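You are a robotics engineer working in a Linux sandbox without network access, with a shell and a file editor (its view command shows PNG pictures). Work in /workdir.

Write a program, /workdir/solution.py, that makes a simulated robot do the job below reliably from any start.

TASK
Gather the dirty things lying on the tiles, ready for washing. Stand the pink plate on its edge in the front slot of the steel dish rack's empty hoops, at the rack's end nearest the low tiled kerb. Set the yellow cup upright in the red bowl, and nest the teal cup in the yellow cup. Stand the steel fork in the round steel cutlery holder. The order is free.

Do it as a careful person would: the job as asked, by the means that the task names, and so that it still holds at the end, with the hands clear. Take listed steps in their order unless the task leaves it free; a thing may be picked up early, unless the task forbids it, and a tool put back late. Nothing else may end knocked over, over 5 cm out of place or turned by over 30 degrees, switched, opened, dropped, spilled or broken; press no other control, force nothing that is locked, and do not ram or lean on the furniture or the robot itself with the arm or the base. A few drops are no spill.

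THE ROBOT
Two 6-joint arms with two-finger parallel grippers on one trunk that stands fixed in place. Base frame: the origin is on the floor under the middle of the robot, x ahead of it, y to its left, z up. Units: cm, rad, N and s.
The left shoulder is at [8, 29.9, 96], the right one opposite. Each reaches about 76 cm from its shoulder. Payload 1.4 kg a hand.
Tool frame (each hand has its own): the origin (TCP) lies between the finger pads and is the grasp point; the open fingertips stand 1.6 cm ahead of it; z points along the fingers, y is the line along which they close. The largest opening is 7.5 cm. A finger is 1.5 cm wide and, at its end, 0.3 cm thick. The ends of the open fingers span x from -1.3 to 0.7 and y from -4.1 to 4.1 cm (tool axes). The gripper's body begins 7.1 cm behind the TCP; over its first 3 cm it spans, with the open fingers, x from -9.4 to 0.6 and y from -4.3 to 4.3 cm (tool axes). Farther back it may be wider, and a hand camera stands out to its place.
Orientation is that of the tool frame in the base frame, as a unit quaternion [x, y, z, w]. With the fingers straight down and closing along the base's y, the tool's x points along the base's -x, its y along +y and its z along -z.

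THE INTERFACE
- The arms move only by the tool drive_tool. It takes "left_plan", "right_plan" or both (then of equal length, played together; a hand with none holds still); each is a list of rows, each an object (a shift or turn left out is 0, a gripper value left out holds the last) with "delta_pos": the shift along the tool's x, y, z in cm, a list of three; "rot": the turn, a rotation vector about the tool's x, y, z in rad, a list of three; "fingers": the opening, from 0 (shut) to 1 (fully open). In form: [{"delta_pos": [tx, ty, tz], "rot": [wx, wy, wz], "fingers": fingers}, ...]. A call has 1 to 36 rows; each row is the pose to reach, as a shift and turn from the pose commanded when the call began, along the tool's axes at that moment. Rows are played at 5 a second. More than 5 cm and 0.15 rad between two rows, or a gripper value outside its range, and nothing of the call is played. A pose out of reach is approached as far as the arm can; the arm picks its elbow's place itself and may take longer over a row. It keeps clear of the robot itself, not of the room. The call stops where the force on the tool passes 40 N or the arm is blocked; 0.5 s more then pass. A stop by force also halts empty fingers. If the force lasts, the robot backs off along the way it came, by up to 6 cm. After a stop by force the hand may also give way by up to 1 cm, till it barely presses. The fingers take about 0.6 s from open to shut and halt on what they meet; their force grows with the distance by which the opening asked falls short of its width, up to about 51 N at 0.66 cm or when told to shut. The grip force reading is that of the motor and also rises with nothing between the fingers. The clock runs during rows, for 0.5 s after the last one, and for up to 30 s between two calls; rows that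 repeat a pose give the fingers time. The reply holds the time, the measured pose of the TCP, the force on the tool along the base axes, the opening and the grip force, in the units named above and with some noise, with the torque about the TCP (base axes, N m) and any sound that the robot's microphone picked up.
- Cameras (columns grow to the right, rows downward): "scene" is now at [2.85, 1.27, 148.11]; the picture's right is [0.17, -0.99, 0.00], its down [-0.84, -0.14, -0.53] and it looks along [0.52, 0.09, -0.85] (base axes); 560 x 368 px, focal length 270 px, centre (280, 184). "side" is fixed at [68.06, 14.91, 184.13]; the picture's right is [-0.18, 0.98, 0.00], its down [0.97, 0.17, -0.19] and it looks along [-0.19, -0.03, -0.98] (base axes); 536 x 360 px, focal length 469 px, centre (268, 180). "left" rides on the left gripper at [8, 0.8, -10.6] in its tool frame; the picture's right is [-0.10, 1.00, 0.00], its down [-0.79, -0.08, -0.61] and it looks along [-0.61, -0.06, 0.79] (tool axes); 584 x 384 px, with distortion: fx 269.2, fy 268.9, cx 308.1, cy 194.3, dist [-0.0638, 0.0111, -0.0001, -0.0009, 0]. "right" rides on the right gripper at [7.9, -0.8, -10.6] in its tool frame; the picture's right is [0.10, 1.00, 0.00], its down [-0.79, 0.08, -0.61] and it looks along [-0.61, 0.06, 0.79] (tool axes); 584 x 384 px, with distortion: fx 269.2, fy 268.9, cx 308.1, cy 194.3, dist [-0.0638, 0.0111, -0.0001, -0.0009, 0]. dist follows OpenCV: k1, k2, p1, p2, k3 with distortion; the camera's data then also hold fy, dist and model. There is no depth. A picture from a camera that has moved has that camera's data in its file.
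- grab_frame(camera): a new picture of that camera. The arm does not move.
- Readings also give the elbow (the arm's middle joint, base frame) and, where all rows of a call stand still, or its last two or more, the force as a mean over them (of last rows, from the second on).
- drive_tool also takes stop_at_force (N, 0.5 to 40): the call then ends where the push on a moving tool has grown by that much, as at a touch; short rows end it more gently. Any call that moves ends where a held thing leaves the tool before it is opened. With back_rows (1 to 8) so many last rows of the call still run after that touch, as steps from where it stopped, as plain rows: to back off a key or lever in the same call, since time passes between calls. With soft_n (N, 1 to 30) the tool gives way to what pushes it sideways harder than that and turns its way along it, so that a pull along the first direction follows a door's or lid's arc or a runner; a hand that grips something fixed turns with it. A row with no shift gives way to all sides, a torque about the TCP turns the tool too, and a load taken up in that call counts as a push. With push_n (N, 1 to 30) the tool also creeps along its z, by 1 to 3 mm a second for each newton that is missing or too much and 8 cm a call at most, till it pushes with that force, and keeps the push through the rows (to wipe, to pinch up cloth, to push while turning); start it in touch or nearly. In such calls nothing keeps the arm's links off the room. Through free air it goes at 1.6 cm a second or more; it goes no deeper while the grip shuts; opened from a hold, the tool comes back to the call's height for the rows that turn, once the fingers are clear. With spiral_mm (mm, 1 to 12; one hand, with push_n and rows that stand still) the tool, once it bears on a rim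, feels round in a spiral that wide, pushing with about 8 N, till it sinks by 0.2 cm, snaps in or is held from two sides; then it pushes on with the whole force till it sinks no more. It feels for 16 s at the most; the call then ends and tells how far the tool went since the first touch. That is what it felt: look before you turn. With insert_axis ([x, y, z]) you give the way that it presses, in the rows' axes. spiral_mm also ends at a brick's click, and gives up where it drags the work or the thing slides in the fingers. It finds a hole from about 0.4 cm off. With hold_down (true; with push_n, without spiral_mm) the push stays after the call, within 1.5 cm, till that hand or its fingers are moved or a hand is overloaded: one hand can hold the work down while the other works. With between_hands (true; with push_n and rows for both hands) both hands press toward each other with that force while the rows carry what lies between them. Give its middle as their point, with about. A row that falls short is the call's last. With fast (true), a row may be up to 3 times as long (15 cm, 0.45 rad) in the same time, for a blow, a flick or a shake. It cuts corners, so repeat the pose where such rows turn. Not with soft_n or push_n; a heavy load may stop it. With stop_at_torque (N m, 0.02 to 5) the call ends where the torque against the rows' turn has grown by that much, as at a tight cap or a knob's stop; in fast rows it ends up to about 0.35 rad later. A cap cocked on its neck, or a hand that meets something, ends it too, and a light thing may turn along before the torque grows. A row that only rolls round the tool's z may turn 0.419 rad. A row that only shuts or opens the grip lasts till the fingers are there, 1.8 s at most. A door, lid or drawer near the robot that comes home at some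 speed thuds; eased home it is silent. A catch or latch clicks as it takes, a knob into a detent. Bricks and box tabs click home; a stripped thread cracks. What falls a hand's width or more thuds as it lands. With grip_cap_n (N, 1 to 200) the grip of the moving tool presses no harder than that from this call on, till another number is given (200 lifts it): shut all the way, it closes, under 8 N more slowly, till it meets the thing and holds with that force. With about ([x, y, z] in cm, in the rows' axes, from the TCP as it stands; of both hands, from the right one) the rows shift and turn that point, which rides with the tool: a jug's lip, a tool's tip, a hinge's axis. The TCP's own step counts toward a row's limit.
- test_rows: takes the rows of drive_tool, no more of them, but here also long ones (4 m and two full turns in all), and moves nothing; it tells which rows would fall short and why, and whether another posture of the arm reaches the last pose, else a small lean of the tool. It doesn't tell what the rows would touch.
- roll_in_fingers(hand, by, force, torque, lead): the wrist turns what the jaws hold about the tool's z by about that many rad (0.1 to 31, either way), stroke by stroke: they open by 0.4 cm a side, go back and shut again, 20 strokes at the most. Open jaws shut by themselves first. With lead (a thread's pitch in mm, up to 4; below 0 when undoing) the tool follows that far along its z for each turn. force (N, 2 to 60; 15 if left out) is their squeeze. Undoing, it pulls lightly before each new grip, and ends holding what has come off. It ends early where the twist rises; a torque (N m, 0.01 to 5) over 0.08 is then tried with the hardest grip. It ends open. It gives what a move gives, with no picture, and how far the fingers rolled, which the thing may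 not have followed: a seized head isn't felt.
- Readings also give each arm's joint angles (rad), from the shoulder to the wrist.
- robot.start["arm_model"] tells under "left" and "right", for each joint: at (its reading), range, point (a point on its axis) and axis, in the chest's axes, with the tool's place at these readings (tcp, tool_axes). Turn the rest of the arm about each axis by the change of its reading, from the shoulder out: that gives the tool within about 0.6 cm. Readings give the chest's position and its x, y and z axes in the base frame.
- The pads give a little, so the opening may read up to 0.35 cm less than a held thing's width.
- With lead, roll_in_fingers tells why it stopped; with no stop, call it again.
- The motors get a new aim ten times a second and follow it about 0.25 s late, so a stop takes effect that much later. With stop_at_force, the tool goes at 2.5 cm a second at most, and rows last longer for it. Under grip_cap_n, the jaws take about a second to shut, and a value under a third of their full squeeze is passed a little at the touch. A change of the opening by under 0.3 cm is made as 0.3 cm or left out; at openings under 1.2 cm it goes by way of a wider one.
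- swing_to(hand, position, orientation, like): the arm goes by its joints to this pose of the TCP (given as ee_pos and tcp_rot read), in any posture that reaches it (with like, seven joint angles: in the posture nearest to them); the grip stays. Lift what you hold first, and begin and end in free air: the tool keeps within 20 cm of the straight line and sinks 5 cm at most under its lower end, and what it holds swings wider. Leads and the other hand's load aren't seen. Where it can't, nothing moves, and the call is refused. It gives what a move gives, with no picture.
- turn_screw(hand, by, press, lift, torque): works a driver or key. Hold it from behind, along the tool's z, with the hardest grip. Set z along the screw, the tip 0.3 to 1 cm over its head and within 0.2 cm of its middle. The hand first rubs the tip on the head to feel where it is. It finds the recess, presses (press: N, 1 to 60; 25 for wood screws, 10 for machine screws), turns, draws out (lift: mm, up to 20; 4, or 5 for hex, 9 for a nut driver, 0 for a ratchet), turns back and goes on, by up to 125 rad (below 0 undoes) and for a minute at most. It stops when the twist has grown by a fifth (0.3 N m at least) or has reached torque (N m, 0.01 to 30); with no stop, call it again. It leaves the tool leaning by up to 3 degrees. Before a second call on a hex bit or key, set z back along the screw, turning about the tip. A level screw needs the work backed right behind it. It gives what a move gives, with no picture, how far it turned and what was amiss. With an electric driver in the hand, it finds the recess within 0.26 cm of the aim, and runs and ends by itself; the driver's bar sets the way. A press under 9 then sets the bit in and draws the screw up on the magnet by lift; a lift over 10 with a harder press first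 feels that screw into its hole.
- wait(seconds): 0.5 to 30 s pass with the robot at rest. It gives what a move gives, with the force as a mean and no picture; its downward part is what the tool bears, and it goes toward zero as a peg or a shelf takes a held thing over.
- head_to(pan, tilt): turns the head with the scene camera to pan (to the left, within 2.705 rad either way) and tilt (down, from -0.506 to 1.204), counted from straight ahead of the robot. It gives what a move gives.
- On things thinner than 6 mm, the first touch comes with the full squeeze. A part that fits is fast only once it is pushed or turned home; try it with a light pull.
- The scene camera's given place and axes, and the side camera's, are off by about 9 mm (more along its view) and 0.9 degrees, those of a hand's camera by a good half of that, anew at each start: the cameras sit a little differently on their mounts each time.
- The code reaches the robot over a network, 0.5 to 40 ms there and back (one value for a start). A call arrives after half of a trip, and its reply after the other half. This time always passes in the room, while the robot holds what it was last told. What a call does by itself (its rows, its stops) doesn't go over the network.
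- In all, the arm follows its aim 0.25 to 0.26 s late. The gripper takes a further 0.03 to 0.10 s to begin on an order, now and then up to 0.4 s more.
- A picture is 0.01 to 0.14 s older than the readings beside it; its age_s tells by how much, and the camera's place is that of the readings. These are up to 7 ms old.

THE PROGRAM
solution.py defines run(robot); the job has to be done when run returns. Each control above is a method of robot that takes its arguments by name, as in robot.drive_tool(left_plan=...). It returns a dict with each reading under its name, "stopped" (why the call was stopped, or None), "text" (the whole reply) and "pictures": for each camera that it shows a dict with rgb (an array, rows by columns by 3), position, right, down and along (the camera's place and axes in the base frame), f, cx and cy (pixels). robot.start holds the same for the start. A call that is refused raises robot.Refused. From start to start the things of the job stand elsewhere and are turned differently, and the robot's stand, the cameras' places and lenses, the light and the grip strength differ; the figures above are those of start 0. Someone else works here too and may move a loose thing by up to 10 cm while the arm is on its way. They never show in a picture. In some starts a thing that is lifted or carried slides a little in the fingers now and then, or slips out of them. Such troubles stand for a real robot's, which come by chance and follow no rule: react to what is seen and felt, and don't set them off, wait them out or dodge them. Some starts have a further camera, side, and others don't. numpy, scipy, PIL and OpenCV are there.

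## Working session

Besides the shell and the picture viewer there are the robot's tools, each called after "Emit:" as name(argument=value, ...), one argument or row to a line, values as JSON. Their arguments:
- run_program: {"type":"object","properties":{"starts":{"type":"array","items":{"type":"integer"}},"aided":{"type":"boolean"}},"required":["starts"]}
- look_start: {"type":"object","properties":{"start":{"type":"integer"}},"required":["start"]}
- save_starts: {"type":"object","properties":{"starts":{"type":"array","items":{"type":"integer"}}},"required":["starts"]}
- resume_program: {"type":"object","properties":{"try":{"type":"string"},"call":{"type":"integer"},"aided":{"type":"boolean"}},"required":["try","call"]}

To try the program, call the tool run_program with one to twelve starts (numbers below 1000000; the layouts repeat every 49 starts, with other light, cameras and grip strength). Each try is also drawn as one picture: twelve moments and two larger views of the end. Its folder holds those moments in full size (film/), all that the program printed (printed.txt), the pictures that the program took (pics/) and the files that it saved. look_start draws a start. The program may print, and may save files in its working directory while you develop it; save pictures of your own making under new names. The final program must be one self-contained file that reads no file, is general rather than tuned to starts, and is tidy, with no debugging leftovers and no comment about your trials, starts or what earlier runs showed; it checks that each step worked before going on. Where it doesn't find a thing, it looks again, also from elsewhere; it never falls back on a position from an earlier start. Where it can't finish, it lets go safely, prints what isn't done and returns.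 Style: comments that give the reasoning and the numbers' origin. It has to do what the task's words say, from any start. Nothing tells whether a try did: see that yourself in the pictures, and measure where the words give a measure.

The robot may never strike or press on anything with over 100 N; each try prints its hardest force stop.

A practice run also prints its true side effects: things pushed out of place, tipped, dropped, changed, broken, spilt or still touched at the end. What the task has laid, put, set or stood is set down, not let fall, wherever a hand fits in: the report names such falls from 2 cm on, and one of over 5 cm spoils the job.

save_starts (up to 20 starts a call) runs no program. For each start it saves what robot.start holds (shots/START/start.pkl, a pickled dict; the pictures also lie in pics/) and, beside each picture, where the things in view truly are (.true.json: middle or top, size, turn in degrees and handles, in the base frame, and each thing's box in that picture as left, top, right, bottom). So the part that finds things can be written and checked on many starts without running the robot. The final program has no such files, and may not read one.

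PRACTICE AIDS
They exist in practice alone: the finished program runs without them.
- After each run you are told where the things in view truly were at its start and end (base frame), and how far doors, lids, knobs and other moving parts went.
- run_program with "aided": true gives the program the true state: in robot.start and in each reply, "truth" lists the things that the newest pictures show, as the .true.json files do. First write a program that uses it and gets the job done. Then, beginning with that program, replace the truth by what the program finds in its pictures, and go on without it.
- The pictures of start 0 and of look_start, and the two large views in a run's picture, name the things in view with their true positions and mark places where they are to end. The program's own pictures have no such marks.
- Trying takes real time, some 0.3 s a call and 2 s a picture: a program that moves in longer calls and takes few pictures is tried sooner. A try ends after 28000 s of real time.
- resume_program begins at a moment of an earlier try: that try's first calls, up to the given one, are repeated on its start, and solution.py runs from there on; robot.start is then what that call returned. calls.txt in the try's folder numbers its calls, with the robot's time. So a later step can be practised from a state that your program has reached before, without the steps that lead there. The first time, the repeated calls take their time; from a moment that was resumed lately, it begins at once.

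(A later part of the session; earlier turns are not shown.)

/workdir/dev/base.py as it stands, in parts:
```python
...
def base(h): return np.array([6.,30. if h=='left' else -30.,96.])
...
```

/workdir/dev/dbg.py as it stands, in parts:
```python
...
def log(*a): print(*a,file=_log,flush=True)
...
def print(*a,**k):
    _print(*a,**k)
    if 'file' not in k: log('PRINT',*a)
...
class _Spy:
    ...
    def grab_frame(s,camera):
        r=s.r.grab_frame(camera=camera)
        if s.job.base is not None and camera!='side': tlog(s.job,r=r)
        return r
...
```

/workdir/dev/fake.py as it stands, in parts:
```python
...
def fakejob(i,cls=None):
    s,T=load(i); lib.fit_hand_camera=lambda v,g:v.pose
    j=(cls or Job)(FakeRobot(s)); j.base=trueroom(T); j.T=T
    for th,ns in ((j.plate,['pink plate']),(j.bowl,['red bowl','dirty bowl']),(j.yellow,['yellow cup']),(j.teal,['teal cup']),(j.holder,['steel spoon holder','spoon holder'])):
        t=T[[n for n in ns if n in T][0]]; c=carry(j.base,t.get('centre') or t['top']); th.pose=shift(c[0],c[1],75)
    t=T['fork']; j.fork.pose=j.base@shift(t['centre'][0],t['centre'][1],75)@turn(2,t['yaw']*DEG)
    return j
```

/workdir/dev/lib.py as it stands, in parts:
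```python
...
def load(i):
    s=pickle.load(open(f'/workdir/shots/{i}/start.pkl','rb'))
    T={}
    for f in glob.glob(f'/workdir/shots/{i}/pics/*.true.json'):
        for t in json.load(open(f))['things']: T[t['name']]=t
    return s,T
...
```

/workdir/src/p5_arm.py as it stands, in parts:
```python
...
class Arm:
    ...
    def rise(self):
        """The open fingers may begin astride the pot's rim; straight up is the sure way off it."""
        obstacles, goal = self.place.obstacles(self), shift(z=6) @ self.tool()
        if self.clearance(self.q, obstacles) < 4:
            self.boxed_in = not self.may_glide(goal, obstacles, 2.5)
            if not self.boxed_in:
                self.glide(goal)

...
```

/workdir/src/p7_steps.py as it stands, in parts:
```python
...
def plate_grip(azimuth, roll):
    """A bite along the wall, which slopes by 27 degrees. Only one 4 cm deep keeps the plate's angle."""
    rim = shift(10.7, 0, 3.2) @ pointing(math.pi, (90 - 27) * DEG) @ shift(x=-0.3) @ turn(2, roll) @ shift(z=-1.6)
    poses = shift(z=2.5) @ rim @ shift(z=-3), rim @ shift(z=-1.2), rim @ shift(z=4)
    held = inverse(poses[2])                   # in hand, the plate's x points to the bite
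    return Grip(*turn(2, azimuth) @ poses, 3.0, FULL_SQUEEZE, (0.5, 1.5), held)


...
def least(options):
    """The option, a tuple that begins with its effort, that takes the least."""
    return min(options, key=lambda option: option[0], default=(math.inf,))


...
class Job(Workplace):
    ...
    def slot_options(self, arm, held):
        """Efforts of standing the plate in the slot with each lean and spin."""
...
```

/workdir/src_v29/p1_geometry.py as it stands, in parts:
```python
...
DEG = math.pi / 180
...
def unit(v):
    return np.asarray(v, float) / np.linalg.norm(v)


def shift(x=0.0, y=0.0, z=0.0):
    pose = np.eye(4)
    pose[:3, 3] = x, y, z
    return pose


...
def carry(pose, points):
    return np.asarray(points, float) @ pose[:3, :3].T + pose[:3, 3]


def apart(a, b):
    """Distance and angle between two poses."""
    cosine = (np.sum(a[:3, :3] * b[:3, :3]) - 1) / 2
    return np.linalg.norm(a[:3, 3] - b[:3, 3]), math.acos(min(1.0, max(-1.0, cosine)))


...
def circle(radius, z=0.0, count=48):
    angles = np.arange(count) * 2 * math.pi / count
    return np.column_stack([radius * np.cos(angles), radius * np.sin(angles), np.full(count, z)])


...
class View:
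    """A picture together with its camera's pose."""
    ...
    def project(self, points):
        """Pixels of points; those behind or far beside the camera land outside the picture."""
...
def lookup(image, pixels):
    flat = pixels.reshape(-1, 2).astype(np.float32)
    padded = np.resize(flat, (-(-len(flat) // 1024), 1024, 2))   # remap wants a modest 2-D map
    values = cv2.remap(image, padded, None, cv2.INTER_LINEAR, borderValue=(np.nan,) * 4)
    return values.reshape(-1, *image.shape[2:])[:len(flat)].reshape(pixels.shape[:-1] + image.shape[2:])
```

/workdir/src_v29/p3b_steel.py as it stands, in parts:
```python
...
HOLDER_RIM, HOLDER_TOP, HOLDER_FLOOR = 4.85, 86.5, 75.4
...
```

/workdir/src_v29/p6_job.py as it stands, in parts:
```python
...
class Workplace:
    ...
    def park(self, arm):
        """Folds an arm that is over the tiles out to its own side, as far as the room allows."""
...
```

```bash
cd /workdir; cat src/p5_arm.py
```

```text
# --------------------------------------------------------------------------------------------
# An arm: where it truly is, and how it gets elsewhere
# --------------------------------------------------------------------------------------------
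# The readings are off by an offset at each joint (most at the wrist), by a shift of the arm's
# foot, by a small turn of the hand camera about the fingertips and by the shoulder's sag under
# the outstretched arm. Their usual sizes, from comparing hand pictures with readings:
ARM_ERRORS = np.r_[np.array([0.9, 0.9, 0.9, 2.7, 2.2, 2.7]) * DEG, 1.2, 1.0, 0.6, [0.3 * DEG] * 3, 0.6 * DEG]
USUAL_SAG = 1.4 * DEG
PICTURE_NOISE = np.diag([0.12] * 3 + [0.3 * DEG] * 3) ** 2     # what those errors leave unexplained
LEAST_SLACK = 0.07                             # the robot itself keeps 0.05 rad off the joints' ends


def true_joints(q, errors):
    outreach = math.sin(q[1]) + 0.6 * math.sin(q[1] + q[2] - FOREARM_KINK) - 0.9   # the shoulder's load
    return q + errors[:6] + (0, (USUAL_SAG + errors[12]) * outreach, 0, 0, 0, 0)


class Arm:
    def __init__(self, place, name):
        self.place, self.name, self.side = place, name, 1 if name == "left" else -1
        self.errors, self.doubt = np.zeros(len(ARM_ERRORS)), np.diag(ARM_ERRORS ** 2)
        self.thing, self.held = None, None     # what the hand holds, and its pose in the tool frame
        self.shyness = 0.0                     # further distance to keep from the robot's body
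        self.boxed_in = False                  # whether it found no way the last time
        view = View(place.reading["pictures"][name])
        self.stated_eye = inverse(forward(self.side, self.q)) @ view.pose
        self.eye = fit_hand_camera(view.at(self.stated_eye), self.gap)

    @property
    def q(self):
        return np.delete(self.place.reading[self.name + "_joint angles"], 2)   # the third is fixed

    @property
    def gap(self):
        return self.place.reading[self.name + "_finger_gap"]

    @property
    def gripping(self):
        """Empty fingers shut to nothing, and fingers that have come loose press with nothing."""
        return self.gap > 0.15 and self.place.reading[self.name + "_grasp_force"] > 5

    def tool(self, q=None, errors=None):
        """The tool's true pose in the room at the joint readings q."""
        q, errors = self.q if q is None else q, self.errors if errors is None else errors
        return self.place.base @ shift(*errors[6:9]) @ forward(self.side, true_joints(q, errors))

    def posture(self, tool):
        """The joint readings at which the tool truly has this pose; None if out of reach."""
        q = backward(self.side, inverse(self.place.base @ shift(*self.errors[6:9])) @ tool)
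        return None if q is None else 2 * q - true_joints(q, self.errors)

    def camera(self, q):
        """The hand camera's pose, how it changes with the errors, and its covariance."""
        def pose(errors):
            return self.tool(q, errors) @ twist(np.r_[0, 0, 0, errors[9:12]]) @ self.eye

        back = inverse(pose(self.errors))
        slope = jacobian(lambda errors: untwist(back @ pose(errors)), self.errors)
        return inverse(back), slope, slope @ self.doubt @ slope.T + PICTURE_NOISE

    def look(self):
        """Takes a hand picture. Its tile joints place it, and correct the arm's errors as well."""
        view = View(self.place.robot.grab_frame(camera=self.name)["pictures"][self.name])
        q = backward(self.side, view.pose @ inverse(self.stated_eye))
        pose, slope, prior = self.camera(self.q if q is None else q)
        view = view.at(pose)
        # Joints are only found within 3 cm, so try several starts while the wrist is still unsure.
        variances, ways = np.linalg.eigh(prior[3:, 3:])
        spans = [(0, -1.5, 1.5) if variance > DEG ** 2 else (0,) for variance in variances]
        spread = prior[:, 3:] @ ways / np.sqrt(variances)
        fits = [register(view, prior, spread @ span) for span in itertools.product(*spans)]
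        x, posterior, agreeing = max(fits, key=lambda fit: fit[2])
        if agreeing >= 4 and x @ np.linalg.solve(prior, x) < 40:
            gain = self.doubt @ slope.T @ np.linalg.inv(prior)       # a Kalman filter's update
            self.errors = self.errors + gain @ x
            self.doubt = self.doubt - gain @ (prior - posterior) @ gain.T
            view = view.at(view.pose @ twist(x))
        view.grey[hand_mask(view, view.pose @ inverse(self.eye), self.gap)] = np.nan
        return view

    def unsureness(self, q, after=None):
        """Standard deviation (cm) of the fingertips' place at q, now or after a look from a posture."""
        doubt = self.doubt
        if after is not None:
            _, slope, prior = self.camera(after)
            doubt = doubt - doubt @ slope.T @ np.linalg.solve(prior + PICTURE_NOISE, slope @ doubt)
        slope = jacobian(lambda errors: self.tool(q, errors)[:3, 3], self.errors)
        return math.sqrt(np.trace(slope @ doubt @ slope.T))

    # ---- free space ----

    def hand(self, gap=None, loaded=True):
        """The spheres of the hand and its load, in the tool frame."""
        hand = hand_spheres(self.gap if gap is None else gap)
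        if self.thing and loaded:
            return np.vstack([hand, carry_spheres(self.held, self.thing.spheres)])
        return hand

    def spheres(self, q=None, hand=None):
        """The hand's spheres and the links' spheres, in the room."""
        foot = self.place.base @ shift(*self.errors[6:9])
        *frames, tool = links(self.side, true_joints(self.q if q is None else q, self.errors))
        return (carry_spheres(foot @ tool, self.hand() if hand is None else hand),
                np.vstack([carry_spheres(foot @ f, s) for f, s in zip(frames, LINK_SPHERES)]))

    def own_room(self, q, hand):
        """How much nearer the robot lets the hand come to its body; it goes by the readings.

        It keeps 1.9 cm, of which the large spheres already hold a part.
        """
        gaps = box_gaps(carry_spheres(forward(self.side, q), hand), OWN_BOXES).min(1)
        return (gaps - np.where(hand[:, 3] < 2, 1.9, 0.7)).min() - self.shyness

    def gaps(self, q, obstacles, gap=None, working=False):
        """The distance to each obstacle. At work the load is left out and the tips may touch the tiles."""
        boxes, cylinders, others = obstacles
        local = self.hand(gap, loaded=not working)
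        hand, arm = self.spheres(q, local)
        both = np.vstack([hand, arm + (0, 0, 0, 0.7)])      # the looks place the hand better than the links
        to_boxes = box_gaps(both, boxes)
        fingers_to_tiles = to_boxes[:2 * len(FINGER_SPHERES), 0]
        fingers_to_tiles[fingers_to_tiles > -0.3] += 3 * working
        to_itself = sphere_gaps(hand, arm[:4]).min() + 2    # the arm's own shape is known better
        return np.hstack([to_boxes.min(0), cylinder_gaps(both, cylinders).min(0),
                          sphere_gaps(both, others).min(), self.own_room(q, local), to_itself])

    def clearance(self, q, obstacles, gap=None, working=False):
        return self.gaps(q, obstacles, gap, working).min()

    def may_glide(self, goal, obstacles, margin):
        """Whether a pose close by is in reach and, within the margin, no nearer to any obstacle."""
        q = self.posture(goal)
        return slack(q) > 0.05 and np.all(self.gaps(q, obstacles) > np.minimum(self.gaps(self.q, obstacles), margin))

    def steps(self, start, end, length=3.2):
        """Postures after start up to end, turning all joints evenly; a row allows 5 cm, 0.15 rad."""
        count = 1
        while True:
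            path = [start + (end - start) * k / count for k in range(count + 1)]
            poses = [forward(self.side, q) for q in path]
            worst = max(max(d / length, a / (0.035 * length))
                        for d, a in map(apart, poses, poses[1:]))
            if worst <= 1:
                return path[1:]
            count = max(count + 1, math.ceil(count * worst))

    def route(self, start, end, obstacles, gap, lead=0):
        """The shortest free way between two postures on a map of others; None if there is none.

        For lead cm from a tight start, the way need not gain any room.
        """
        ends = [(self.tool(q)[:3, 3], self.gaps(q, obstacles, gap)) for q in (start, end)]
        ends = [(point, np.minimum(gaps, max(gaps[gaps > 0].min(), 0.7))) for point, gaps in ends]

        def free(q):
            # 2.5 cm covers the soft arm's lag. Near a tighter start or end less has to do, but an
            # obstacle's generous outline that is already entered there must be left more steeply.
            at = self.tool(q)[:3, 3]
            needed = [room - 0.2 + np.where(room < -1, 0.3, 0.15) * max(0, math.dist(at, point) - spared)
                      for (point, room), spared in zip(ends, (lead, 0))]
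            return np.all(self.gaps(q, obstacles, gap) > np.minimum(2.5, np.minimum(*needed)))

        if all(map(free, self.steps(start, end))):
            return self.steps(start, end)
        line = [start + (end - start) * k for k in (0, 0.25, 0.5, 0.75, 1)]
        stops = [self.posture(shift(z=up) @ self.tool(q)) for q in line for up in (2, 4, 7, 11, 16, 22)]
        stops += [self.posture(self.tool(q) @ shift(z=-back)) for q in (start, end) for back in (3, 7)]
        stops += [self.posture(shift(*aside) @ self.tool(start)) for aside in circle(9, 0 if lead else 2, 24)]
        random = np.random.default_rng(0)
        stops += [q + random.normal(size=6) * width for q in line for width in np.linspace(0.08, 0.7, 90)]
        stops = np.array([start, end] + [q for q in stops if slack(q) > LEAST_SLACK and free(q)])
        places = np.column_stack([[self.tool(q)[:3, 3] for q in stops], 15 * stops])
        lengths = np.linalg.norm(places[:, None] - places, axis=2) + 1
        legs = {}                              # only the legs of a shortest way get checked
        while len(legs) < 1500:
            total, before = dijkstra(lengths, indices=0, return_predecessors=True)
            if total[1] == math.inf:
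                break
            path, b = [], 1
            while b:
                a = before[b]
                if (a, b) not in legs:
                    leg = self.steps(stops[a], stops[b])
                    legs[a, b] = leg if all(map(free, leg[len(leg) // 2:] + leg[:len(leg) // 2])) else None
                if legs[a, b] is None:
                    lengths[a, b] = lengths[b, a] = math.inf
                    break
                path, b = legs[a, b] + path, a
            else:
                return path
        return None

    # ---- moving ----

    def drive(self, rows, **options):
        robot = self.place.robot
        try:
            self.place.reading = robot.drive_tool(**{self.name + "_plan": rows}, **options)
        except robot.Refused as refusal:
            raise Trouble(f"a move of the {self.name} arm was refused: {refusal}") from refusal

    def play(self, path, gap=None, **options):
        """Drives through postures. Rows count from the last command, which is near the reading."""
        while path:
            here = inverse(forward(self.side, self.q))
            rows = []
            for q in path[:36]:
                six = untwist(here @ forward(self.side, q))
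                if rows and np.linalg.norm(six[3:]) > 2.8:           # a rotation vector flips at pi
                    break
                rows.append({"delta_pos": six[:3].tolist(), "rot": six[3:].tolist()})
                if gap is not None:
                    rows[-1]["fingers"] = gap / FULL_GAP
            end, path = path[len(rows) - 1], path[len(rows):]
            self.drive(rows, **options)
            if "meet the robot's body" in self.place.reading["text"] and apart(self.tool(), self.tool(end))[0] > 1:
                self.shyness += 0.4
                raise Trouble(f"the {self.name} arm is held off the robot's own body")
            if self.place.reading["stopped"]:
                raise Trouble(f"the {self.name} arm was stopped: {self.place.reading['stopped']}")
            if path:
                path = self.steps(self.q, path[0]) + path[1:]

    def fingers(self, gap, **options):
        self.drive([{"fingers": gap / FULL_GAP}] * 2, **options)

    def travel(self, goal, gap=None):
        """Goes through free space to a posture."""
        if goal is None:
            raise Trouble(f"the {self.name} arm cannot reach")
        trip = self.q, goal, self.place.obstacles(self), max(self.gap, gap or 0)
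        path = self.route(*trip)
        if path is None and self.thing:        # a load under the robot's shelf has to be drawn out level
            path = self.route(*trip, lead=9)
        self.boxed_in = path is None
        if self.boxed_in:
            raise Trouble(f"the {self.name} arm has no free way")
        self.play(path, gap)
        if apart(self.tool(), self.tool(goal))[0] > 4.5:             # sag and friction make up to 3 cm
            raise Trouble(f"the {self.name} arm has caught on something")

    def glide(self, goal, step=1.2, within=None):
        """Moves the tool straight to a pose.

        With within (cm) it goes on till the joints' friction is made up for, which is for free
        air only. Without, it is one move, and a touch presses with just 6 N for each cm too far.
        """
        for _ in range(4):
            distance, angle = apart(self.tool(), goal)
            count = max(1, math.ceil(max(distance / step, angle / (0.04 * step))))
            path = [self.posture(pose) for pose in between(self.tool(), goal, count)]
            if any(q is None for q in path):
                raise Trouble(f"the {self.name} arm cannot reach")
            self.play(path)
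            distance, angle = apart(self.tool(), goal)
            if within is None or max(distance, 8 * angle) < within:
                return

    def lower(self, goal, press=0.3):
        """Comes down to a pose in which something rests; returns how far above it that ended."""
        for _ in range(2):
            self.glide(shift(z=-press) @ goal, step=0.8)
            above = self.tool()[2, 3] - goal[2, 3]
            # The joints' friction holds back 1.6 cm at most, and shows as less than 8 N upward.
            if not 0.3 < above < 1.6 or self.place.reading[self.name + "_force"][2] > 8:
                break
        return above

    def rise(self):
        """The open fingers may begin astride the pot's rim; straight up is the sure way off it."""
        obstacles, goal = self.place.obstacles(self), shift(z=6) @ self.tool()
        if self.clearance(self.q, obstacles) < 4:
            self.boxed_in = not self.may_glide(goal, obstacles, 2.5)
            if not self.boxed_in:
                self.glide(goal)

    def back_out(self):
        """Draws the open fingers straight back, clear of what they were around."""
        obstacles = self.place.obstacles(self, ignore=self.place.things)
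        for goal in self.tool() @ shift(z=-6), self.tool() @ shift(z=-4), shift(z=5) @ self.tool():
            if self.may_glide(goal, obstacles, 0):
                self.glide(goal, within=0.8)
                return
```

```bash
cd /workdir/dev; cat t_plan.py; grep -n -A60 "^>rack_plate" ../runs/037_start200/log.txt | cut -c1-200 | tail -62
```

```text
from fake import *
import lib
def look(self):
    _,slope,prior=self.camera(self.q); self.doubt=self.doubt-self.doubt@slope.T@np.linalg.solve(prior+PICTURE_NOISE,slope@self.doubt); self.place.looks+=1
Job.check_fork=lambda s:(s.look_at(s.holder.pose[:2,3]),s.placed.add(s.fork)); Arm.look=look; Job.refit=lambda s,v,t:None; Job.look_in_hand=lambda s,a:None; Job.overview=lambda s:None; Job.see=lambda s,v,t:None; Job.close=lambda s,a,g:(a.fingers(g.widths[0]),True)[1]
_e=easiest; OUT=[]
def e(o,t):
    o=list(o); r=_e(o,t); fn=sys._getframe(1).f_code.co_name
    if isinstance(r[0],Arm): OUT.append(f'{t.name[:4] if fn=="set_cup" else fn} {r[0].name[0]} {min(x[0] for x in o):.1f}'+(f' l{r[2]/DEG:.0f} s{r[3]/DEG:.0f}' if fn=='rack_plate' else '')+(f' x{carry(r[1].hold,(0,0,1.5))[0]:.0f} f{np.sign(r[1].hold[0,0]):+.0f} t{math.asin(r[1].hold[0,2])/DEG:.0f} s{math.asin(r[1].hold[1,0])/DEG:.0f}' if t.name=='fork' and fn!='slide' else ''))
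    return r
lib.easiest=e
def go(i,seed=0):
    j=fakejob(i); OUT.clear(); j.looks=0; t0=time.time(); [a.rise() for a in j.arms]
    if seed:
        rng=np.random.default_rng(seed*100+i); th=j.things[rng.integers(6)]
        for _ in range(200):
            a=rng.uniform(0,6.3); P=shift(*rng.uniform(5,10)*np.array([math.cos(a),math.sin(a)]))@th.pose; pts=carry(P,th.points)
            if -56<P[0,3] and pts[:,0].max()<-13 and pts[:,1].max()<23 and np.linalg.norm(pts[:,:2]-(-36,-63),axis=1).min()>16 and all(np.linalg.norm(pts[:,:2]-o.pose[:2,3],axis=1).min()>getattr(o,'radius',1)+1 and np.linalg.norm(P[:2,3]-o.pose[:2,3])>6 for o in j.things if o is not th): OUT.append(f'[{th.name} {P[:2,3].round()}]'); th.pose=P; break
    if os.environ.get('FORK'):
        j.yellow.pose=j.goal(j.yellow); j.teal.pose=j.goal(j.teal); j.plate.pose=j.goal(j.plate)
    for st,th in ((j.set_yellow,j.yellow),(j.nest_teal,j.teal),(j.rack_plate,j.plate),(j.stand_fork,j.fork))[3*bool(os.environ.get('FORK')):]:
      for rep in range(4):
        try:
            j.searching=True
            for a in j.arms: j.park(a)
            j.searching=False; j.fork_may_stand=False
            st()
            if th in j.placed or th is not j.fork and j.in_place(th,th.pose): j.placed.add(th); break
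        except Trouble as t:
            import traceback
            OUT.append(f'!!{th.name}: {str(t)[:40]} @'+'/'.join(f'{f.name}:{f.lineno}' for f in traceback.extract_tb(t.__traceback__)[1:-1]))
            try: j.recover()
            except Trouble as t: OUT.append(f'!!!{t}')
            break
    try:
        j.searching=True
        for a in j.arms: j.park(a)
    except Trouble as t: OUT.append(f'!!!{t}')
    return f'{i} '+' | '.join(OUT)+f' rows {j.robot.rows} looks {j.looks} {time.time()-t0:.0f}s'
if __name__=='__main__':
    from multiprocessing import Pool
    seed=int(sys.argv[1]); L=[int(a) for a in sys.argv[2:]] or range(40)
    with Pool(2) as p:
        for r in p.starmap(go,[(i,seed) for i in L]): print(r)
236-   t=268.4 right 5 rows at [-51.04 -30.04  79.11] err [-0.33  0.59 -0.16] 1.1 deg F [-1.6  2.   1.8] gap 2.92 0.0 slack 0.80  
237-   t=269.2 right 1 rows at [-50.61 -30.78  79.29] err [ 0.11 -0.14  0.02] 0.2 deg F [-2.3  2.6  0.7] gap 2.92 0.1 slack 0.80  
238-   t=270.7 right 5 rows at [-50.35 -30.82  76.68] err [ 0.37 -0.19  0.6 ] 0.7 deg F [-2.1  0.6  7.5] gap 2.92 0.1 slack 0.90  
239-   t=272.6 fingers 0 -> 0.81 23.0 [-50.72 -30.87  76.64] F [ 1.1 -1.2  6.1]  
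240->lift right fork 
241-   t=274.1 right 5 rows at [-51.02 -30.69  80.4 ] err [-0.3   0.18 -1.24] 0.4 deg F [ 1.3 -0.6 -3.6] gap 0.79 22.6 slack 0.76  
242-   t=278.3 right 16 rows at [-29.52 -26.15 101.26] err [ 0.12 -0.12  0.85] 0.7 deg F [ 1.  -0.1  0.8] gap 0.79 22.4 slack 0.84  
243-      TRUE fork [-27.89 -27.17  99.1 ] tilt 75 yaw 137 [89.4, 108.9]   IN HAND est-true [-1.53  0.96  0.31] est tilt 75
244-  overview 28
245-   t=279.6 right 2 rows at [-29.69 -26.1   98.96] err [-0.05 -0.06  0.05] 0.2 deg F [ 0.5 -0.5  1. ] gap 0.79 22.9 slack 0.83  
246-   t=281.9 right 9 rows at [-29.58 -26.05  88.82] err [ 0.07 -0.01 -0.09] 0.4 deg F [-2.3 -1.8  1.2] gap 0.79 22.3 slack 0.82  
247-   t=283.2 right 4 rows at [-29.38 -26.11  86.59] err [ 0.27 -0.08  0.48] 0.7 deg F [0.6 0.7 2.6] gap 0.79 22.4 slack 0.79  
248->let_go right 
--
267:>rack_plate
268->draw_plate  
269->slide pink plate 
270->reach_for left pink plate 
271-   t=311.1 left 34 rows at [-37.05  14.19  82.79] err [-0.14 -0.01 -0.27] 0.2 deg F [0.6 0.6 3.3] gap 3.07 0.0 slack 0.44  
272-  look 32 left sd 0.24
273->refit  pink plate
274-     -> [-24.36   7.06  75.33] -1
275-   t=312.3 left 3 rows at [-35.81  14.    79.93] err [-0.3   0.15 -0.14] 0.7 deg F [-2.1 -0.5  3.9] gap 3.07 0.0 slack 0.35  
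276-   t=313.0 left 1 rows at [-35.52  13.74  80.14] err [-0.   -0.11  0.07] 0.2 deg F [-2.4  1.9  4.3] gap 3.07 0.1 slack 0.34  
277-   t=314.9 left 7 rows at [-31.35  11.31  78.16] err [ 0.21 -0.13  0.45] 1.2 deg F [-2.2  1.   2.8] gap 3.07 0.0 slack 0.40  
278-   t=316.0 fingers 0 -> 0.62 54.1 [-31.43  11.32  77.89] F [-0.6 -0.3  1.4]  
279->lift left pink plate 
280-   t=317.6 left 5 rows at [-31.67  11.55  81.55] err [-0.24  0.22 -1.33] 1.9 deg F [ 0.7 -2.4 -5.9] gap 0.62 54.1 slack 0.58  
281-   t=326.6 left 35 rows at [-11.17   3.22 112.55] err [ 0.03 -0.06  0.37] 0.6 deg F [-12.2   6.3  -6. ] gap 0.62 53.9 slack 0.15  
282->look_in_hand left
283-      TRUE pink plate [ -3.8   -0.76 106.9 ] tilt 130 yaw -143 [95.0, 118.8]   IN HAND est-true [-1.74  1.16  0.02] est tilt 130
284-  look 33 left sd 0.17
285-     held [-0.24  1.55  9.52] [ 0.02  0.88 -0.47] [ 0.   -0.47 -0.88]
286-   t=327.6 left 2 rows at [-11.75   3.31 110.05] err [ 0.45 -0.07 -2.22] 2.3 deg F [10.  -6.   0.8] gap 0.62 54.5 slack 0.15  
287-   t=328.7 left 3 rows at [-12.34   3.32 112.41] err [-0.13 -0.07  0.13] 0.5 deg F [ 2.9 -1.9 -3.9] gap 0.62 53.8 slack 0.15  
288-   t=330.7 left 7 rows at [-11.19   3.51 110.37] err [-0.16  0.12  2.59] 2.2 deg F [ 5.9 -3.3  2.8] gap 0.62 54.4 slack 0.16  
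289-   t=332.0 left 4 rows at [-10.96   3.38 107.74] err [ 0.07 -0.   -0.04] 0.3 deg F [-7.4  2.9 -1.7] gap 0.62 54.2 slack 0.16  
290-   t=333.7 left 6 rows at [ -9.88   3.29 103.42] err [-0.01 -0.1   0.14] 0.2 deg F [-6.1  2.9  1. ] gap 0.62 53.8 slack 0.17  
291-   t=335.0 left 4 rows at [ -9.12   3.25 100.45] err [ 0.1  -0.14 -0.03] 0.2 deg F [-2.9  0.8  0.5] gap 0.62 54.1 slack 0.17  
292-   t=336.1 fingers 2.0 -> 2.02 0.0 [ -9.01   3.19 100.87] F [-0.7 -0.6  1.1]  
293->let_go left 
294-   t=337.3 fingers 4.5 -> 4.52 0.1 [ -9.01   3.19 100.87] F [-1.6 -0.5  0.9]  
295->tip_up left  
296-   t=339.0 left 6 rows at [ -7.52   3.38 102.55] err [-0.12  0.15 -0.23] 0.5 deg F [-12.6   5.5  -1.6] gap 4.52 0.1 slack 0.23  
297-   t=340.7 left 6 rows at [ -5.79   3.1  104.01] err [-0.01 -0.19 -0.22] 0.5 deg F [-1.3  1.3  0.7] gap 4.52 0.2 slack 0.29  
298-   t=342.4 left 6 rows at [ -4.05   3.48 105.78] err [0.08 0.15 0.71] 1.0 deg F [-13.3   4.8   0.5] gap 4.52 0.1 slack 0.26  
299-   t=344.1 left 5 rows at [ -2.52   3.27 105.95] err [-0.05 -0.11  0.5 ] 0.9 deg F [ 6.1 -2.3  0.9] gap 4.52 0.1 slack 0.08  
300-   t=344.8 left 1 rows at [ -2.32   3.33 104.19] err [ 0.15 -0.05 -1.25] 0.8 deg F [ 2.2 -0.2 -0.9] gap 4.52 0.1 slack 0.10  
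301->back_out
302-   t=346.3 left 5 rows at [ -7.52   5.54 102.28] err [ 0.41  0.31 -0.97] 1.2 deg F [11.3 -5.2 -1.9] gap 4.52 0.1 slack 0.41  
303-   t=347.0 left 1 rows at [ -7.87   5.47 103.43] err [0.06 0.24 0.18] 0.2 deg F [ 6.  -2.2 -2.8] gap 4.52 0.2 slack 0.41  
304->survey
305-   t=354.8 left 36 rows at [-63.38  57.57 101.78] err [-0.    0.05 -0.31] 1.1 deg F [2.5 2.9 2.2] gap 4.52 0.1 slack 0.11  
306-      TRUE pink plate [ 2.6  -0.88 94.4 ] tilt 70 yaw -62 [79.9, 108.8] 
307-  overview 34
308-     red bowl ([-50.3, 0.4, 75.2], -1, 0) 
309-     teal cup ([-49.4, 0.8, 80.5], 1, 0) PLACED
310-     yellow cup ([-50.3, 0.4, 76.0], 0, 0) PLACED
311-     pink plate ([0.9, -0.1, 95.2], 7, 68) PLACED
312-     cutlery holder ([-30.4, -25.4, 75.0], 0, 0) 
313-     fork ([-28.4, -26.9, 84.5], 139, 76) PLACED
314-PRINT All four things are in their places.
```

```bash
cd /workdir/dev; cat fake.py; cat > t_margin.py <<'E'
from fake import *
def feasible(j,push=True):
    best=(math.inf,)
    keep=Job.push_poses
    if not push: Job.push_poses=lambda *a:True
    for arm,roll in itertools.product(j.arms,(math.pi/2,-math.pi/2)):
        best=least([best,*((*o,arm.name) for o in j.slot_options(arm,plate_grip(0,roll).held))])
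    Job.push_poses=keep
    return best
def go(i):
    j=fakejob(i); [a.rise() for a in j.arms]
    for a in j.arms: j.park(a)
    j.searching=False; b=j.base.copy(); f0=feasible(j); r=[]
    sh=carry(b,(6,30,0)); away=unit((sh[0],sh[1],0))
    for push in (True,False):
        m=-1
        for d in range(0,12):
            j.base=shift(*away*d)@b
            if feasible(j,push)[0]==math.inf: break
            m=d
        r.append(m)
    return i,r,np.round([f0[0],f0[1]/DEG,f0[2]/DEG],1),f0[3],np.round(sh[:2]),round(np.linalg.norm(sh[:2]),1),round(math.atan2(b[1,0],b[0,0])/DEG)
if __name__=='__main__':
    from multiprocessing import Pool
    with Pool(2) as p:
        for r in sorted(p.map(go,[int(a) for a in sys.argv[1:]] or range(40)),key=lambda r:r[1]): print(*r)
E
OMP_NUM_THREADS=1 timeout 550 python3 t_margin.py
```

```text
from lib import *
import lib
class FakeRobot:
    """ideal kinematic robot"""
    class Refused(Exception): pass
    def __init__(s,st): s.start=st; s.r=dict(st); s.rows=0; s.calls=0
    def drive_tool(s,left_plan=None,right_plan=None,**k):
        h,sd,rows=('left',1,left_plan) if left_plan else ('right',-1,right_plan)
        T=forward(sd,np.delete(s.r[h+'_joint angles'],2)); prev=T; s.r=dict(s.r); s.calls+=1
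        for r in rows:
            P=T@twist(np.r_[r.get('delta_pos',[0]*3),r.get('rot',[0]*3)]); d=apart(P,prev); assert d[0]<5 and d[1]<.15,d; prev=P; s.rows+=1
            if 'fingers' in r: s.r[h+'_finger_gap']=max(.7,7.5*r['fingers']); s.r[h+'_grasp_force']=20
        s.r[h+'_joint angles']=np.insert(backward(sd,P),2,0); s.r['stopped']=None; s.r['text']=''
        return s.r
    def head_to(s,**k): return s.r
def fakejob(i,cls=None):
    s,T=load(i); lib.fit_hand_camera=lambda v,g:v.pose
    j=(cls or Job)(FakeRobot(s)); j.base=trueroom(T); j.T=T
    for th,ns in ((j.plate,['pink plate']),(j.bowl,['red bowl','dirty bowl']),(j.yellow,['yellow cup']),(j.teal,['teal cup']),(j.holder,['steel spoon holder','spoon holder'])):
        t=T[[n for n in ns if n in T][0]]; c=carry(j.base,t.get('centre') or t['top']); th.pose=shift(c[0],c[1],75)
    t=T['fork']; j.fork.pose=j.base@shift(t['centre'][0],t['centre'][1],75)@turn(2,t['yaw']*DEG)
    return j
28 [2, 6] [ 1.3 40.   0. ] left [-77.   8.] 77.2 3
2 [3, 7] [ 1.2 40.   0. ] right [-79.  54.] 95.7 2
24 [3, 7] [ 1.2 40.   0. ] left [-74.  20.] 77.0 -1
25 [3, 7] [ 1.2 40.   0. ] left [-76.  12.] 76.7 -6
26 [3, 7] [ 1.3 35.  20. ] left [-74.  21.] 77.2 -2
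32 [3, 7] [ 1.2 40.   0. ] left [-76.  11.] 76.8 5
33 [3, 7] [ 1.2 40.   0. ] left [-76.  11.] 76.6 -5
8 [4, 7] [ 1.2 35.  10. ] left [-75.  12.] 76.1 6
21 [4, 7] [ 1.2 35.   0. ] left [-76.   8.] 76.0 -2
6 [4, 8] [ 1.1 35.  10. ] left [-74.  18.] 76.5 3
7 [4, 8] [ 1.2 35.  10. ] left [-73.  25.] 76.9 2
9 [4, 8] [ 1.1 35.  10. ] left [-75.  16.] 76.4 -7
20 [4, 8] [ 1.2 35.  10. ] left [-74.  20.] 76.6 -6
27 [4, 8] [ 1.3 35.  10. ] left [-70.  31.] 76.8 -6
11 [5, 9] [ 0.8 35.   0. ] left [-74.   9.] 74.6 -2
31 [5, 9] [ 1.2 40.   0. ] right [-72.  48.] 86.9 -3
4 [5, 10] [  1.2  35.  -10. ] right [-71.  38.] 80.8 -2
14 [6, 9] [ 0.8 35.   0. ] left [-73.  11.] 74.2 0
16 [6, 10] [ 0.7 35.   0. ] left [-73.  -0.] 72.9 -4
19 [6, 10] [ 0.8 35.   0. ] left [-72.  16.] 74.1 0
22 [7, 11] [ 0.7 35.   0. ] left [-71.  13.] 72.4 -5
23 [7, 11] [ 0.7 35.   0. ] left [-71.  14.] 72.7 -4
30 [7, 11] [ 0.7 35.   0. ] left [-71.  15.] 72.7 -6
5 [8, 11] [ 0.8 35.   0. ] left [-70.  22.] 73.0 -47
15 [8, 11] [ 0.8 35.   0. ] left [-69.  22.] 72.6 -3
35 [8, 11] [ 0.7 35.   0. ] left [-70.  16.] 72.3 -2
36 [8, 11] [ 0.8 35.   0. ] left [-69.  22.] 72.7 1
38 [8, 11] [ 0.7 35.   0. ] left [-70.  17.] 72.4 -6
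39 [8, 11] [ 1.2 35.  10. ] left [-73.  22.] 76.7 7
1 [9, 11] [ 0.8 35.   0. ] left [-68.  23.] 71.8 -4
3 [9, 11] [ 0.7 35.   0. ] left [-69.  17.] 71.3 -5
10 [10, 11] [ 1.1 35.  20. ] left [-63.  34.] 71.9 -44
0 [11, 11] [ 0.9 35.  10. ] left [-60.  33.] 68.2 -43
12 [11, 11] [ 0.9 35.  10. ] left [-63.  28.] 68.9 -45
13 [11, 11] [ 1.1 35.  20. ] left [-58.  40.] 70.2 -38
17 [11, 11] [ 0.9 35.  10. ] left [-57.  35.] 67.1 -44
18 [11, 11] [ 0.8 35.  10. ] left [-55.  34.] 64.3 -52
29 [11, 11] [ 1. 35. 20.] left [-57.  37.] 67.8 -42
34 [11, 11] [ 0.8 35.   0. ] right [-107.   25.] 109.6 42
37 [11, 11] [ 1. 35. 20.] left [-58.  38.] 69.2 -40
```

```bash
cd /workdir; cat > solution.py <<'E'
def run(robot):
    for cam in ('scene','left'):
        r=robot.grab_frame(camera=cam)
        print(r['t'],[(t['centre'],t.get('tilt')) for t in r.get('truth',[]) if t['name']=='pink plate'])
E
```

```text
(no output)
```

Emit:
resume_program(
  try="037_start210",
  call=50,
  aided=true,
)

```text
start 210: the program crashed; ended at 96 s after 1 calls; force stops 0; side effects: dirty plate is still touched; picture: runs/038_start210/film.png
truly, at the start (base frame, cm): pink plate middle [52.8, 25.3, 76.7], turned -97.0 degrees; left front plate slot top [79.4, 19.2, 84.5], turned -90.0 degrees; yellow cup middle [50.4, 7.8, 79.0], turned 97.0 degrees; dirty bowl top [27.8, 23.9, 76.0], turned 91.0 degrees; teal cup middle [41.0, 8.1, 79.0], turned 89.0 degrees; dirty cup top [50.4, 7.8, 75.6], turned 97.0 degrees; fork middle [31.8, -13.1, 76.1], turned 33.0 degrees; spoon holder top [48.6, -5.3, 75.4], turned -16.0 degrees; steel wok turner middle [52.2, -39.7, 85.1], turned -158.0 degrees; big wash pot middle [43.4, -43.5, 81.3], turned -103.0 degrees; steel spoon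 holder middle [48.6, -5.3, 80.8], turned -16.0 degrees; blue scouring sponge middle [63.4, -11.9, 75.9]; red bowl middle [27.8, 23.9, 78.2], turned 91.0 degrees; blue tap lever middle [33.9, -54.4, 120.2], turned to 0.0 degrees (shut 0.0, open 90.0); old pipe offcut middle [75.0, -53.4, 74.8], turned -90.0 degrees
truly, at the end (base frame, cm): pink plate middle [38.7, 33.0, 79.8], turned -59.0 degrees; left front plate slot top [79.4, 19.2, 84.5], turned -90.0 degrees; yellow cup middle [28.3, 23.7, 80.0], turned 10.0 degrees; dirty bowl top [27.8, 23.9, 76.0], turned 91.0 degrees; teal cup middle [28.3, 23.7, 84.5], turned 164.0 degrees; dirty cup top [28.3, 23.7, 76.6], turned 10.0 degrees; fork middle [31.8, -13.1, 76.1], turned 33.0 degrees; spoon holder top [48.6, -5.3, 75.4], turned -16.0 degrees; steel wok turner middle [52.2, -39.7, 85.1], turned -158.0 degrees; big wash pot middle [43.4, -43.5, 81.3], turned -103.0 degrees; red bowl middle [27.8, 23.9, 78.2], turned 91.0 degrees; steel spoon holder middle [48.6, -5.3, 80.8], turned -16.0 degrees; blue scouring sponge middle [63.4, -11.9, 75.9]; flat grinding stone middle [84.2, 21.6, 76.5], turned -90.0 degrees
truly, parts that move: blue tap lever turns from 0 (shut) to 90 (open) degrees: 0 at the start, 0 to 0 on the way, 0 at the end
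Traceback (most recent call last):
  File "solution.py", line 4, in run
    print(r['t'],[(t['centre'],t.get('tilt')) for t in r.get('truth',[]) if t['name']=='pink plate'])
          ~^^^^^
KeyError: 't'
```

```bash
cd /workdir; cat > solution.py <<'E'
def run(robot):
    for cam in ('scene','left'):
        r=robot.grab_frame(camera=cam)
        print([(t['centre'],t.get('tilt')) for t in r.get('truth',[]) if t['name']=='pink plate'])
E
cp runs/038_start210/pics/*scene.png /workdir/a.png; ls runs/038_start210/pics runs/038_start210/film
```

```text
runs/038_start210/film:
00_0s.png
01_7s.png
02_22s.png
03_28s.png
04_39s.png
05_45s.png
06_58s.png
07_66s.png
08_77s.png
09_88s.png
10_96s.png
11_96s.png

runs/038_start210/pics:
066_scene.json
066_scene.png
```

Emit:
resume_program(
  try="037_start210",
  call=49,
  aided=true,
)

```text
start 210: the program ran to its end; ended at 92 s after 2 calls; force stops 0; side effects: dirty plate is still touched; picture: runs/039_start210/film.png
truly, at the start (base frame, cm): pink plate middle [52.8, 25.3, 76.7], turned -97.0 degrees; left front plate slot top [79.4, 19.2, 84.5], turned -90.0 degrees; yellow cup middle [50.4, 7.8, 79.0], turned 97.0 degrees; dirty bowl top [27.8, 23.9, 76.0], turned 91.0 degrees; teal cup middle [41.0, 8.1, 79.0], turned 89.0 degrees; dirty cup top [50.4, 7.8, 75.6], turned 97.0 degrees; fork middle [31.8, -13.1, 76.1], turned 33.0 degrees; spoon holder top [48.6, -5.3, 75.4], turned -16.0 degrees; steel wok turner middle [52.2, -39.7, 85.1], turned -158.0 degrees; big wash pot middle [43.4, -43.5, 81.3], turned -103.0 degrees; steel spoon holder middle [48.6, -5.3, 80.8], turned -16.0 degrees; blue scouring sponge middle [63.4, -11.9, 75.9]; red bowl middle [27.8, 23.9, 78.2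], turned 91.0 degrees; blue tap lever middle [33.9, -54.4, 120.2], turned to 0.0 degrees (shut 0.0, open 90.0); old pipe offcut middle [75.0, -53.4, 74.8], turned -90.0 degrees
truly, at the end (base frame, cm): pink plate middle [45.5, 30.9, 78.7], turned -103.0 degrees; left front plate slot top [79.4, 19.2, 84.5], turned -90.0 degrees; yellow cup middle [28.3, 23.7, 80.0], turned 10.0 degrees; dirty bowl top [27.8, 23.9, 76.0], turned 91.0 degrees; teal cup middle [28.3, 23.7, 84.5], turned 164.0 degrees; dirty cup top [28.3, 23.7, 76.6], turned 10.0 degrees; fork middle [31.8, -13.1, 76.1], turned 33.0 degrees; spoon holder top [48.6, -5.3, 75.4], turned -16.0 degrees; steel wok turner middle [52.2, -39.7, 85.1], turned -158.0 degrees; big wash pot middle [43.4, -43.5, 81.3], turned -103.0 degrees; red bowl middle [27.8, 23.9, 78.2], turned 91.0 degrees; steel spoon holder middle [48.6, -5.3, 80.8], turned -16.0 degrees; flat grinding stone middle [84.2, 21.6, 76.5], turned -90.0 degrees; blue scouring sponge middle [63.4, -11.9, 75.9]; small white plate middle [84.2, 7.8, 89.1], turned 4.0 degrees; green plate middle [84.2, 6.2, 90.6], turned 2.0 degrees
truly, parts that move: blue tap lever turns from 0 (shut) to 90 (open) degrees: 0 at the start, 0 to 0 on the way, 0 at the end
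[([45.5, 30.9, 78.7], 23)]
[([45.5, 30.9, 78.7], 23)]
```

View /workdir/runs/038_start210/film.png

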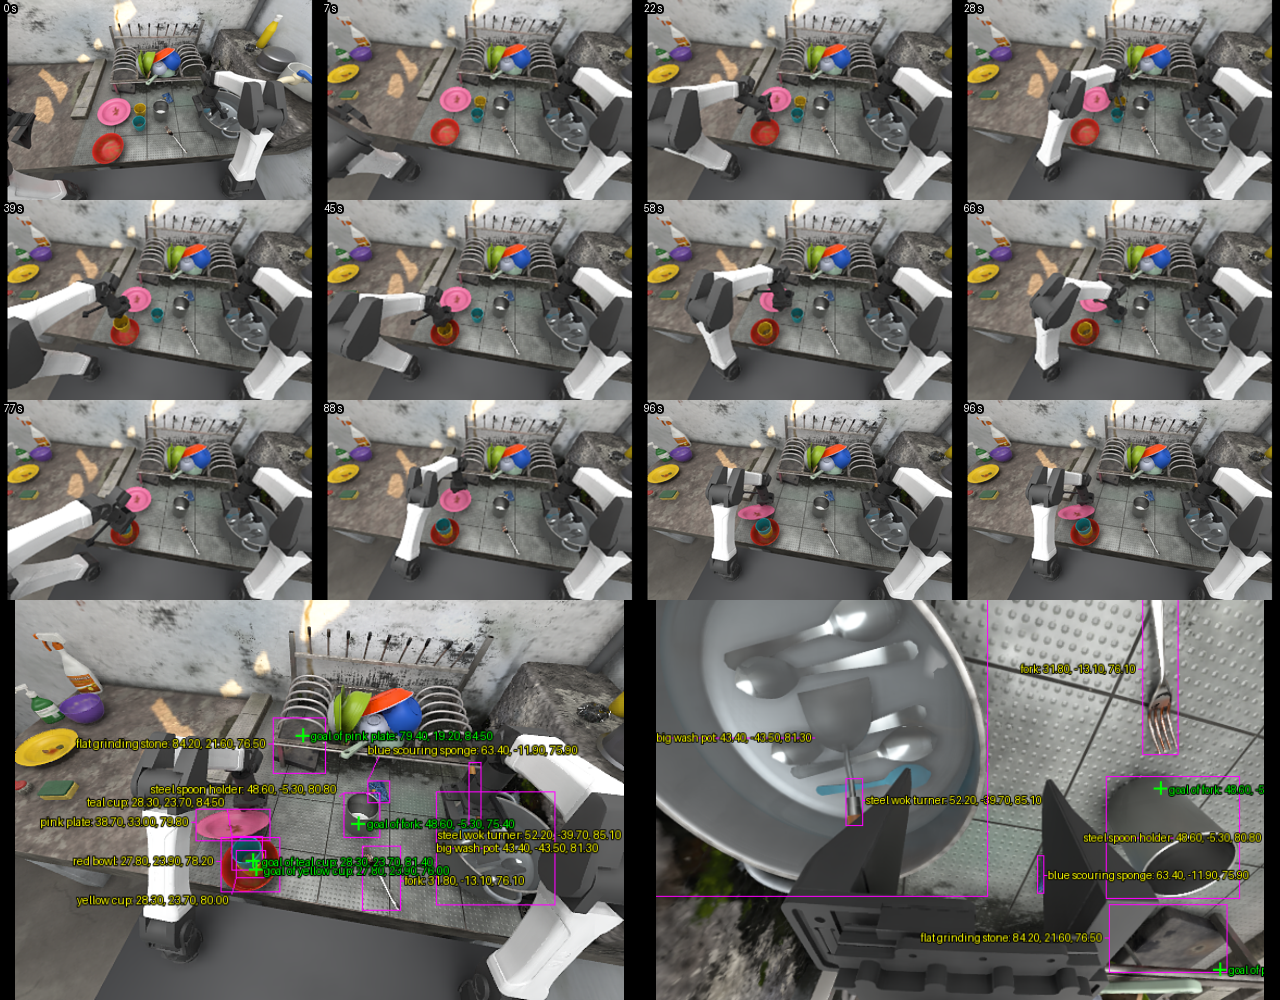

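```bash
cd /workdir/dev; cat > t_stand2.py <<'E'
from lib import *
R=pickle.load(open('stand.pkl','rb'))
def mkv(d):
    v=View.__new__(View); v.__dict__=dict(d); v.grey=np.log(cv2.cvtColor(v.rgb,cv2.COLOR_RGB2GRAY).astype(np.float32)+12); return v
def standing(before,after,holder):
    change=after.grey-before.grey
    thin=cv2.morphologyEx(np.abs(change-np.median(change)),cv2.MORPH_TOPHAT,np.ones((7,7)))
    feet=np.vstack([circle(r,HOLDER_FLOOR,16) for r in (2,4)])
    ways=circle(HOLDER_RIM-0.3,HOLDER_TOP,120)[:,None]-feet; ways/=np.linalg.norm(ways,axis=-1,keepdims=True)
    px=after.project(feet+ways*np.linspace(A,19,21)[:,None,None,None]+(*holder[:2,3],0))
    long=np.linalg.norm(px[0]-px[-1],axis=-1)>M
    return np.nan_to_num(np.percentile(lookup(thin,px),Q,axis=0)*long).max()
if __name__=='__main__':
  for Q,M,A in ((20,12,9),(35,12,9),(20,12,6),(35,16,6),(10,12,10)):
    pos=[];neg=[]
    for r in R:
        last=None
        for run,k,d,H,f in r:
            if int(run.split('start')[1])%49==34 or run=='026_start16': continue
            v=mkv(d); inside=f[2]>81 and H is not None and math.dist(f[:2],H[:2,3])<6
            if last is not None and H is not None and apart(last.pose,v.pose)[1]<0.02:
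                (pos if inside else neg).append((round(float(standing(last,v,H)),3),run,k))
            if not inside: last=v
    pos.sort();neg.sort()
    print(Q,M,A,len(pos),len(neg)); print(pos[:8],np.percentile([p[0] for p in pos],[5,10,50])); print(neg[-8:],np.percentile([p[0] for p in neg],[50,90,99]))
E
OMP_NUM_THREADS=1 timeout 500 python3 t_stand2.py
```

```text
20 12 9 179 508
[(0.057, '011_start8', 35), (0.062, '014_start16', 19), (0.077, '011_start2', 14), (0.081, '014_start9', 27), (0.087, '014_start9', 22), (0.108, '012_start7', 40), (0.109, '012_start7', 38), (0.11, '033_start213', 26)] [0.11 0.13 0.25]
[(0.067, '016_start20', 38), (0.068, '021_start36', 19), (0.078, '027_start16', 20), (0.085, '021_start36', 7), (0.117, '016_start14', 23), (0.215, '032_start183', 20), (0.584, '018_start7', 14), (0.673, '012_start36', 23)] [0.03 0.04 0.08]
35 12 9 179 508
[(0.109, '014_start16', 19), (0.113, '014_start9', 22), (0.119, '011_start2', 14), (0.129, '014_start9', 27), (0.138, '014_start16', 21), (0.14, '015_start9', 38), (0.151, '015_start9', 34), (0.153, '011_start8', 35)] [0.16 0.19 0.39]
[(0.127, '033_start196', 22), (0.129, '013_start1', 7), (0.13, '021_start36', 19), (0.141, '021_start36', 21), (0.195, '016_start14', 23), (0.273, '032_start183', 20), (0.709, '012_start36', 23), (0.71, '018_start7', 14)] [0.04 0.06 0.13]
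20 12 6 179 508
[(0.05, '011_start2', 14), (0.065, '011_start8', 35), (0.071, '014_start66', 26), (0.076, '014_start16', 19), (0.076, '014_start16', 21), (0.08, '014_start66', 24), (0.085, '015_start9', 23), (0.086, '015_start9', 36)] [0.09 0.11 0.22]
[(0.069, '012_start36', 25), (0.069, '028_start28', 2), (0.081, '021_start36', 21), (0.083, '021_start36', 7), (0.158, '016_start14', 23), (0.169, '032_start183', 20), (0.466, '012_start36', 23), (0.508, '018_start7', 14)] [0.03 0.04 0.08]
35 16 6 179 508
[(0.072, '011_start8', 35), (0.077, '011_start2', 14), (0.081, '014_start16', 19), (0.082, '014_start66', 26), (0.084, '014_start66', 24), (0.094, '014_start16', 21), (0.103, '015_start9', 38), (0.117, '014_start9', 27)] [0.12 0.16 0.32]
[(0.074, '033_start261', 6), (0.077, '028_start28', 2), (0.079, '021_start36', 19), (0.083, '021_start36', 7), (0.143, '016_start14', 23), (0.207, '032_start183', 20), (0.562, '018_start7', 14), (0.613, '012_start36', 23)] [0.03 0.05 0.08]
10 12 10 179 508
[(0.051, '014_start16', 19), (0.059, '011_start8', 35), (0.064, '011_start2', 14), (0.065, '014_start9', 27), (0.077, '012_start36', 30), (0.079, '014_start9', 22), (0.087, '014_start66', 26), (0.088, '012_start7', 38)] [0.09 0.09 0.21]
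[(0.057, '033_start196', 22), (0.059, '017_start36', 25), (0.064, '012_start36', 25), (0.079, '016_start14', 23), (0.087, '021_start36', 7), (0.166, '032_start183', 20), (0.538, '012_start36', 23), (0.584, '018_start7', 14)] [0.02 0.04 0.06]
```

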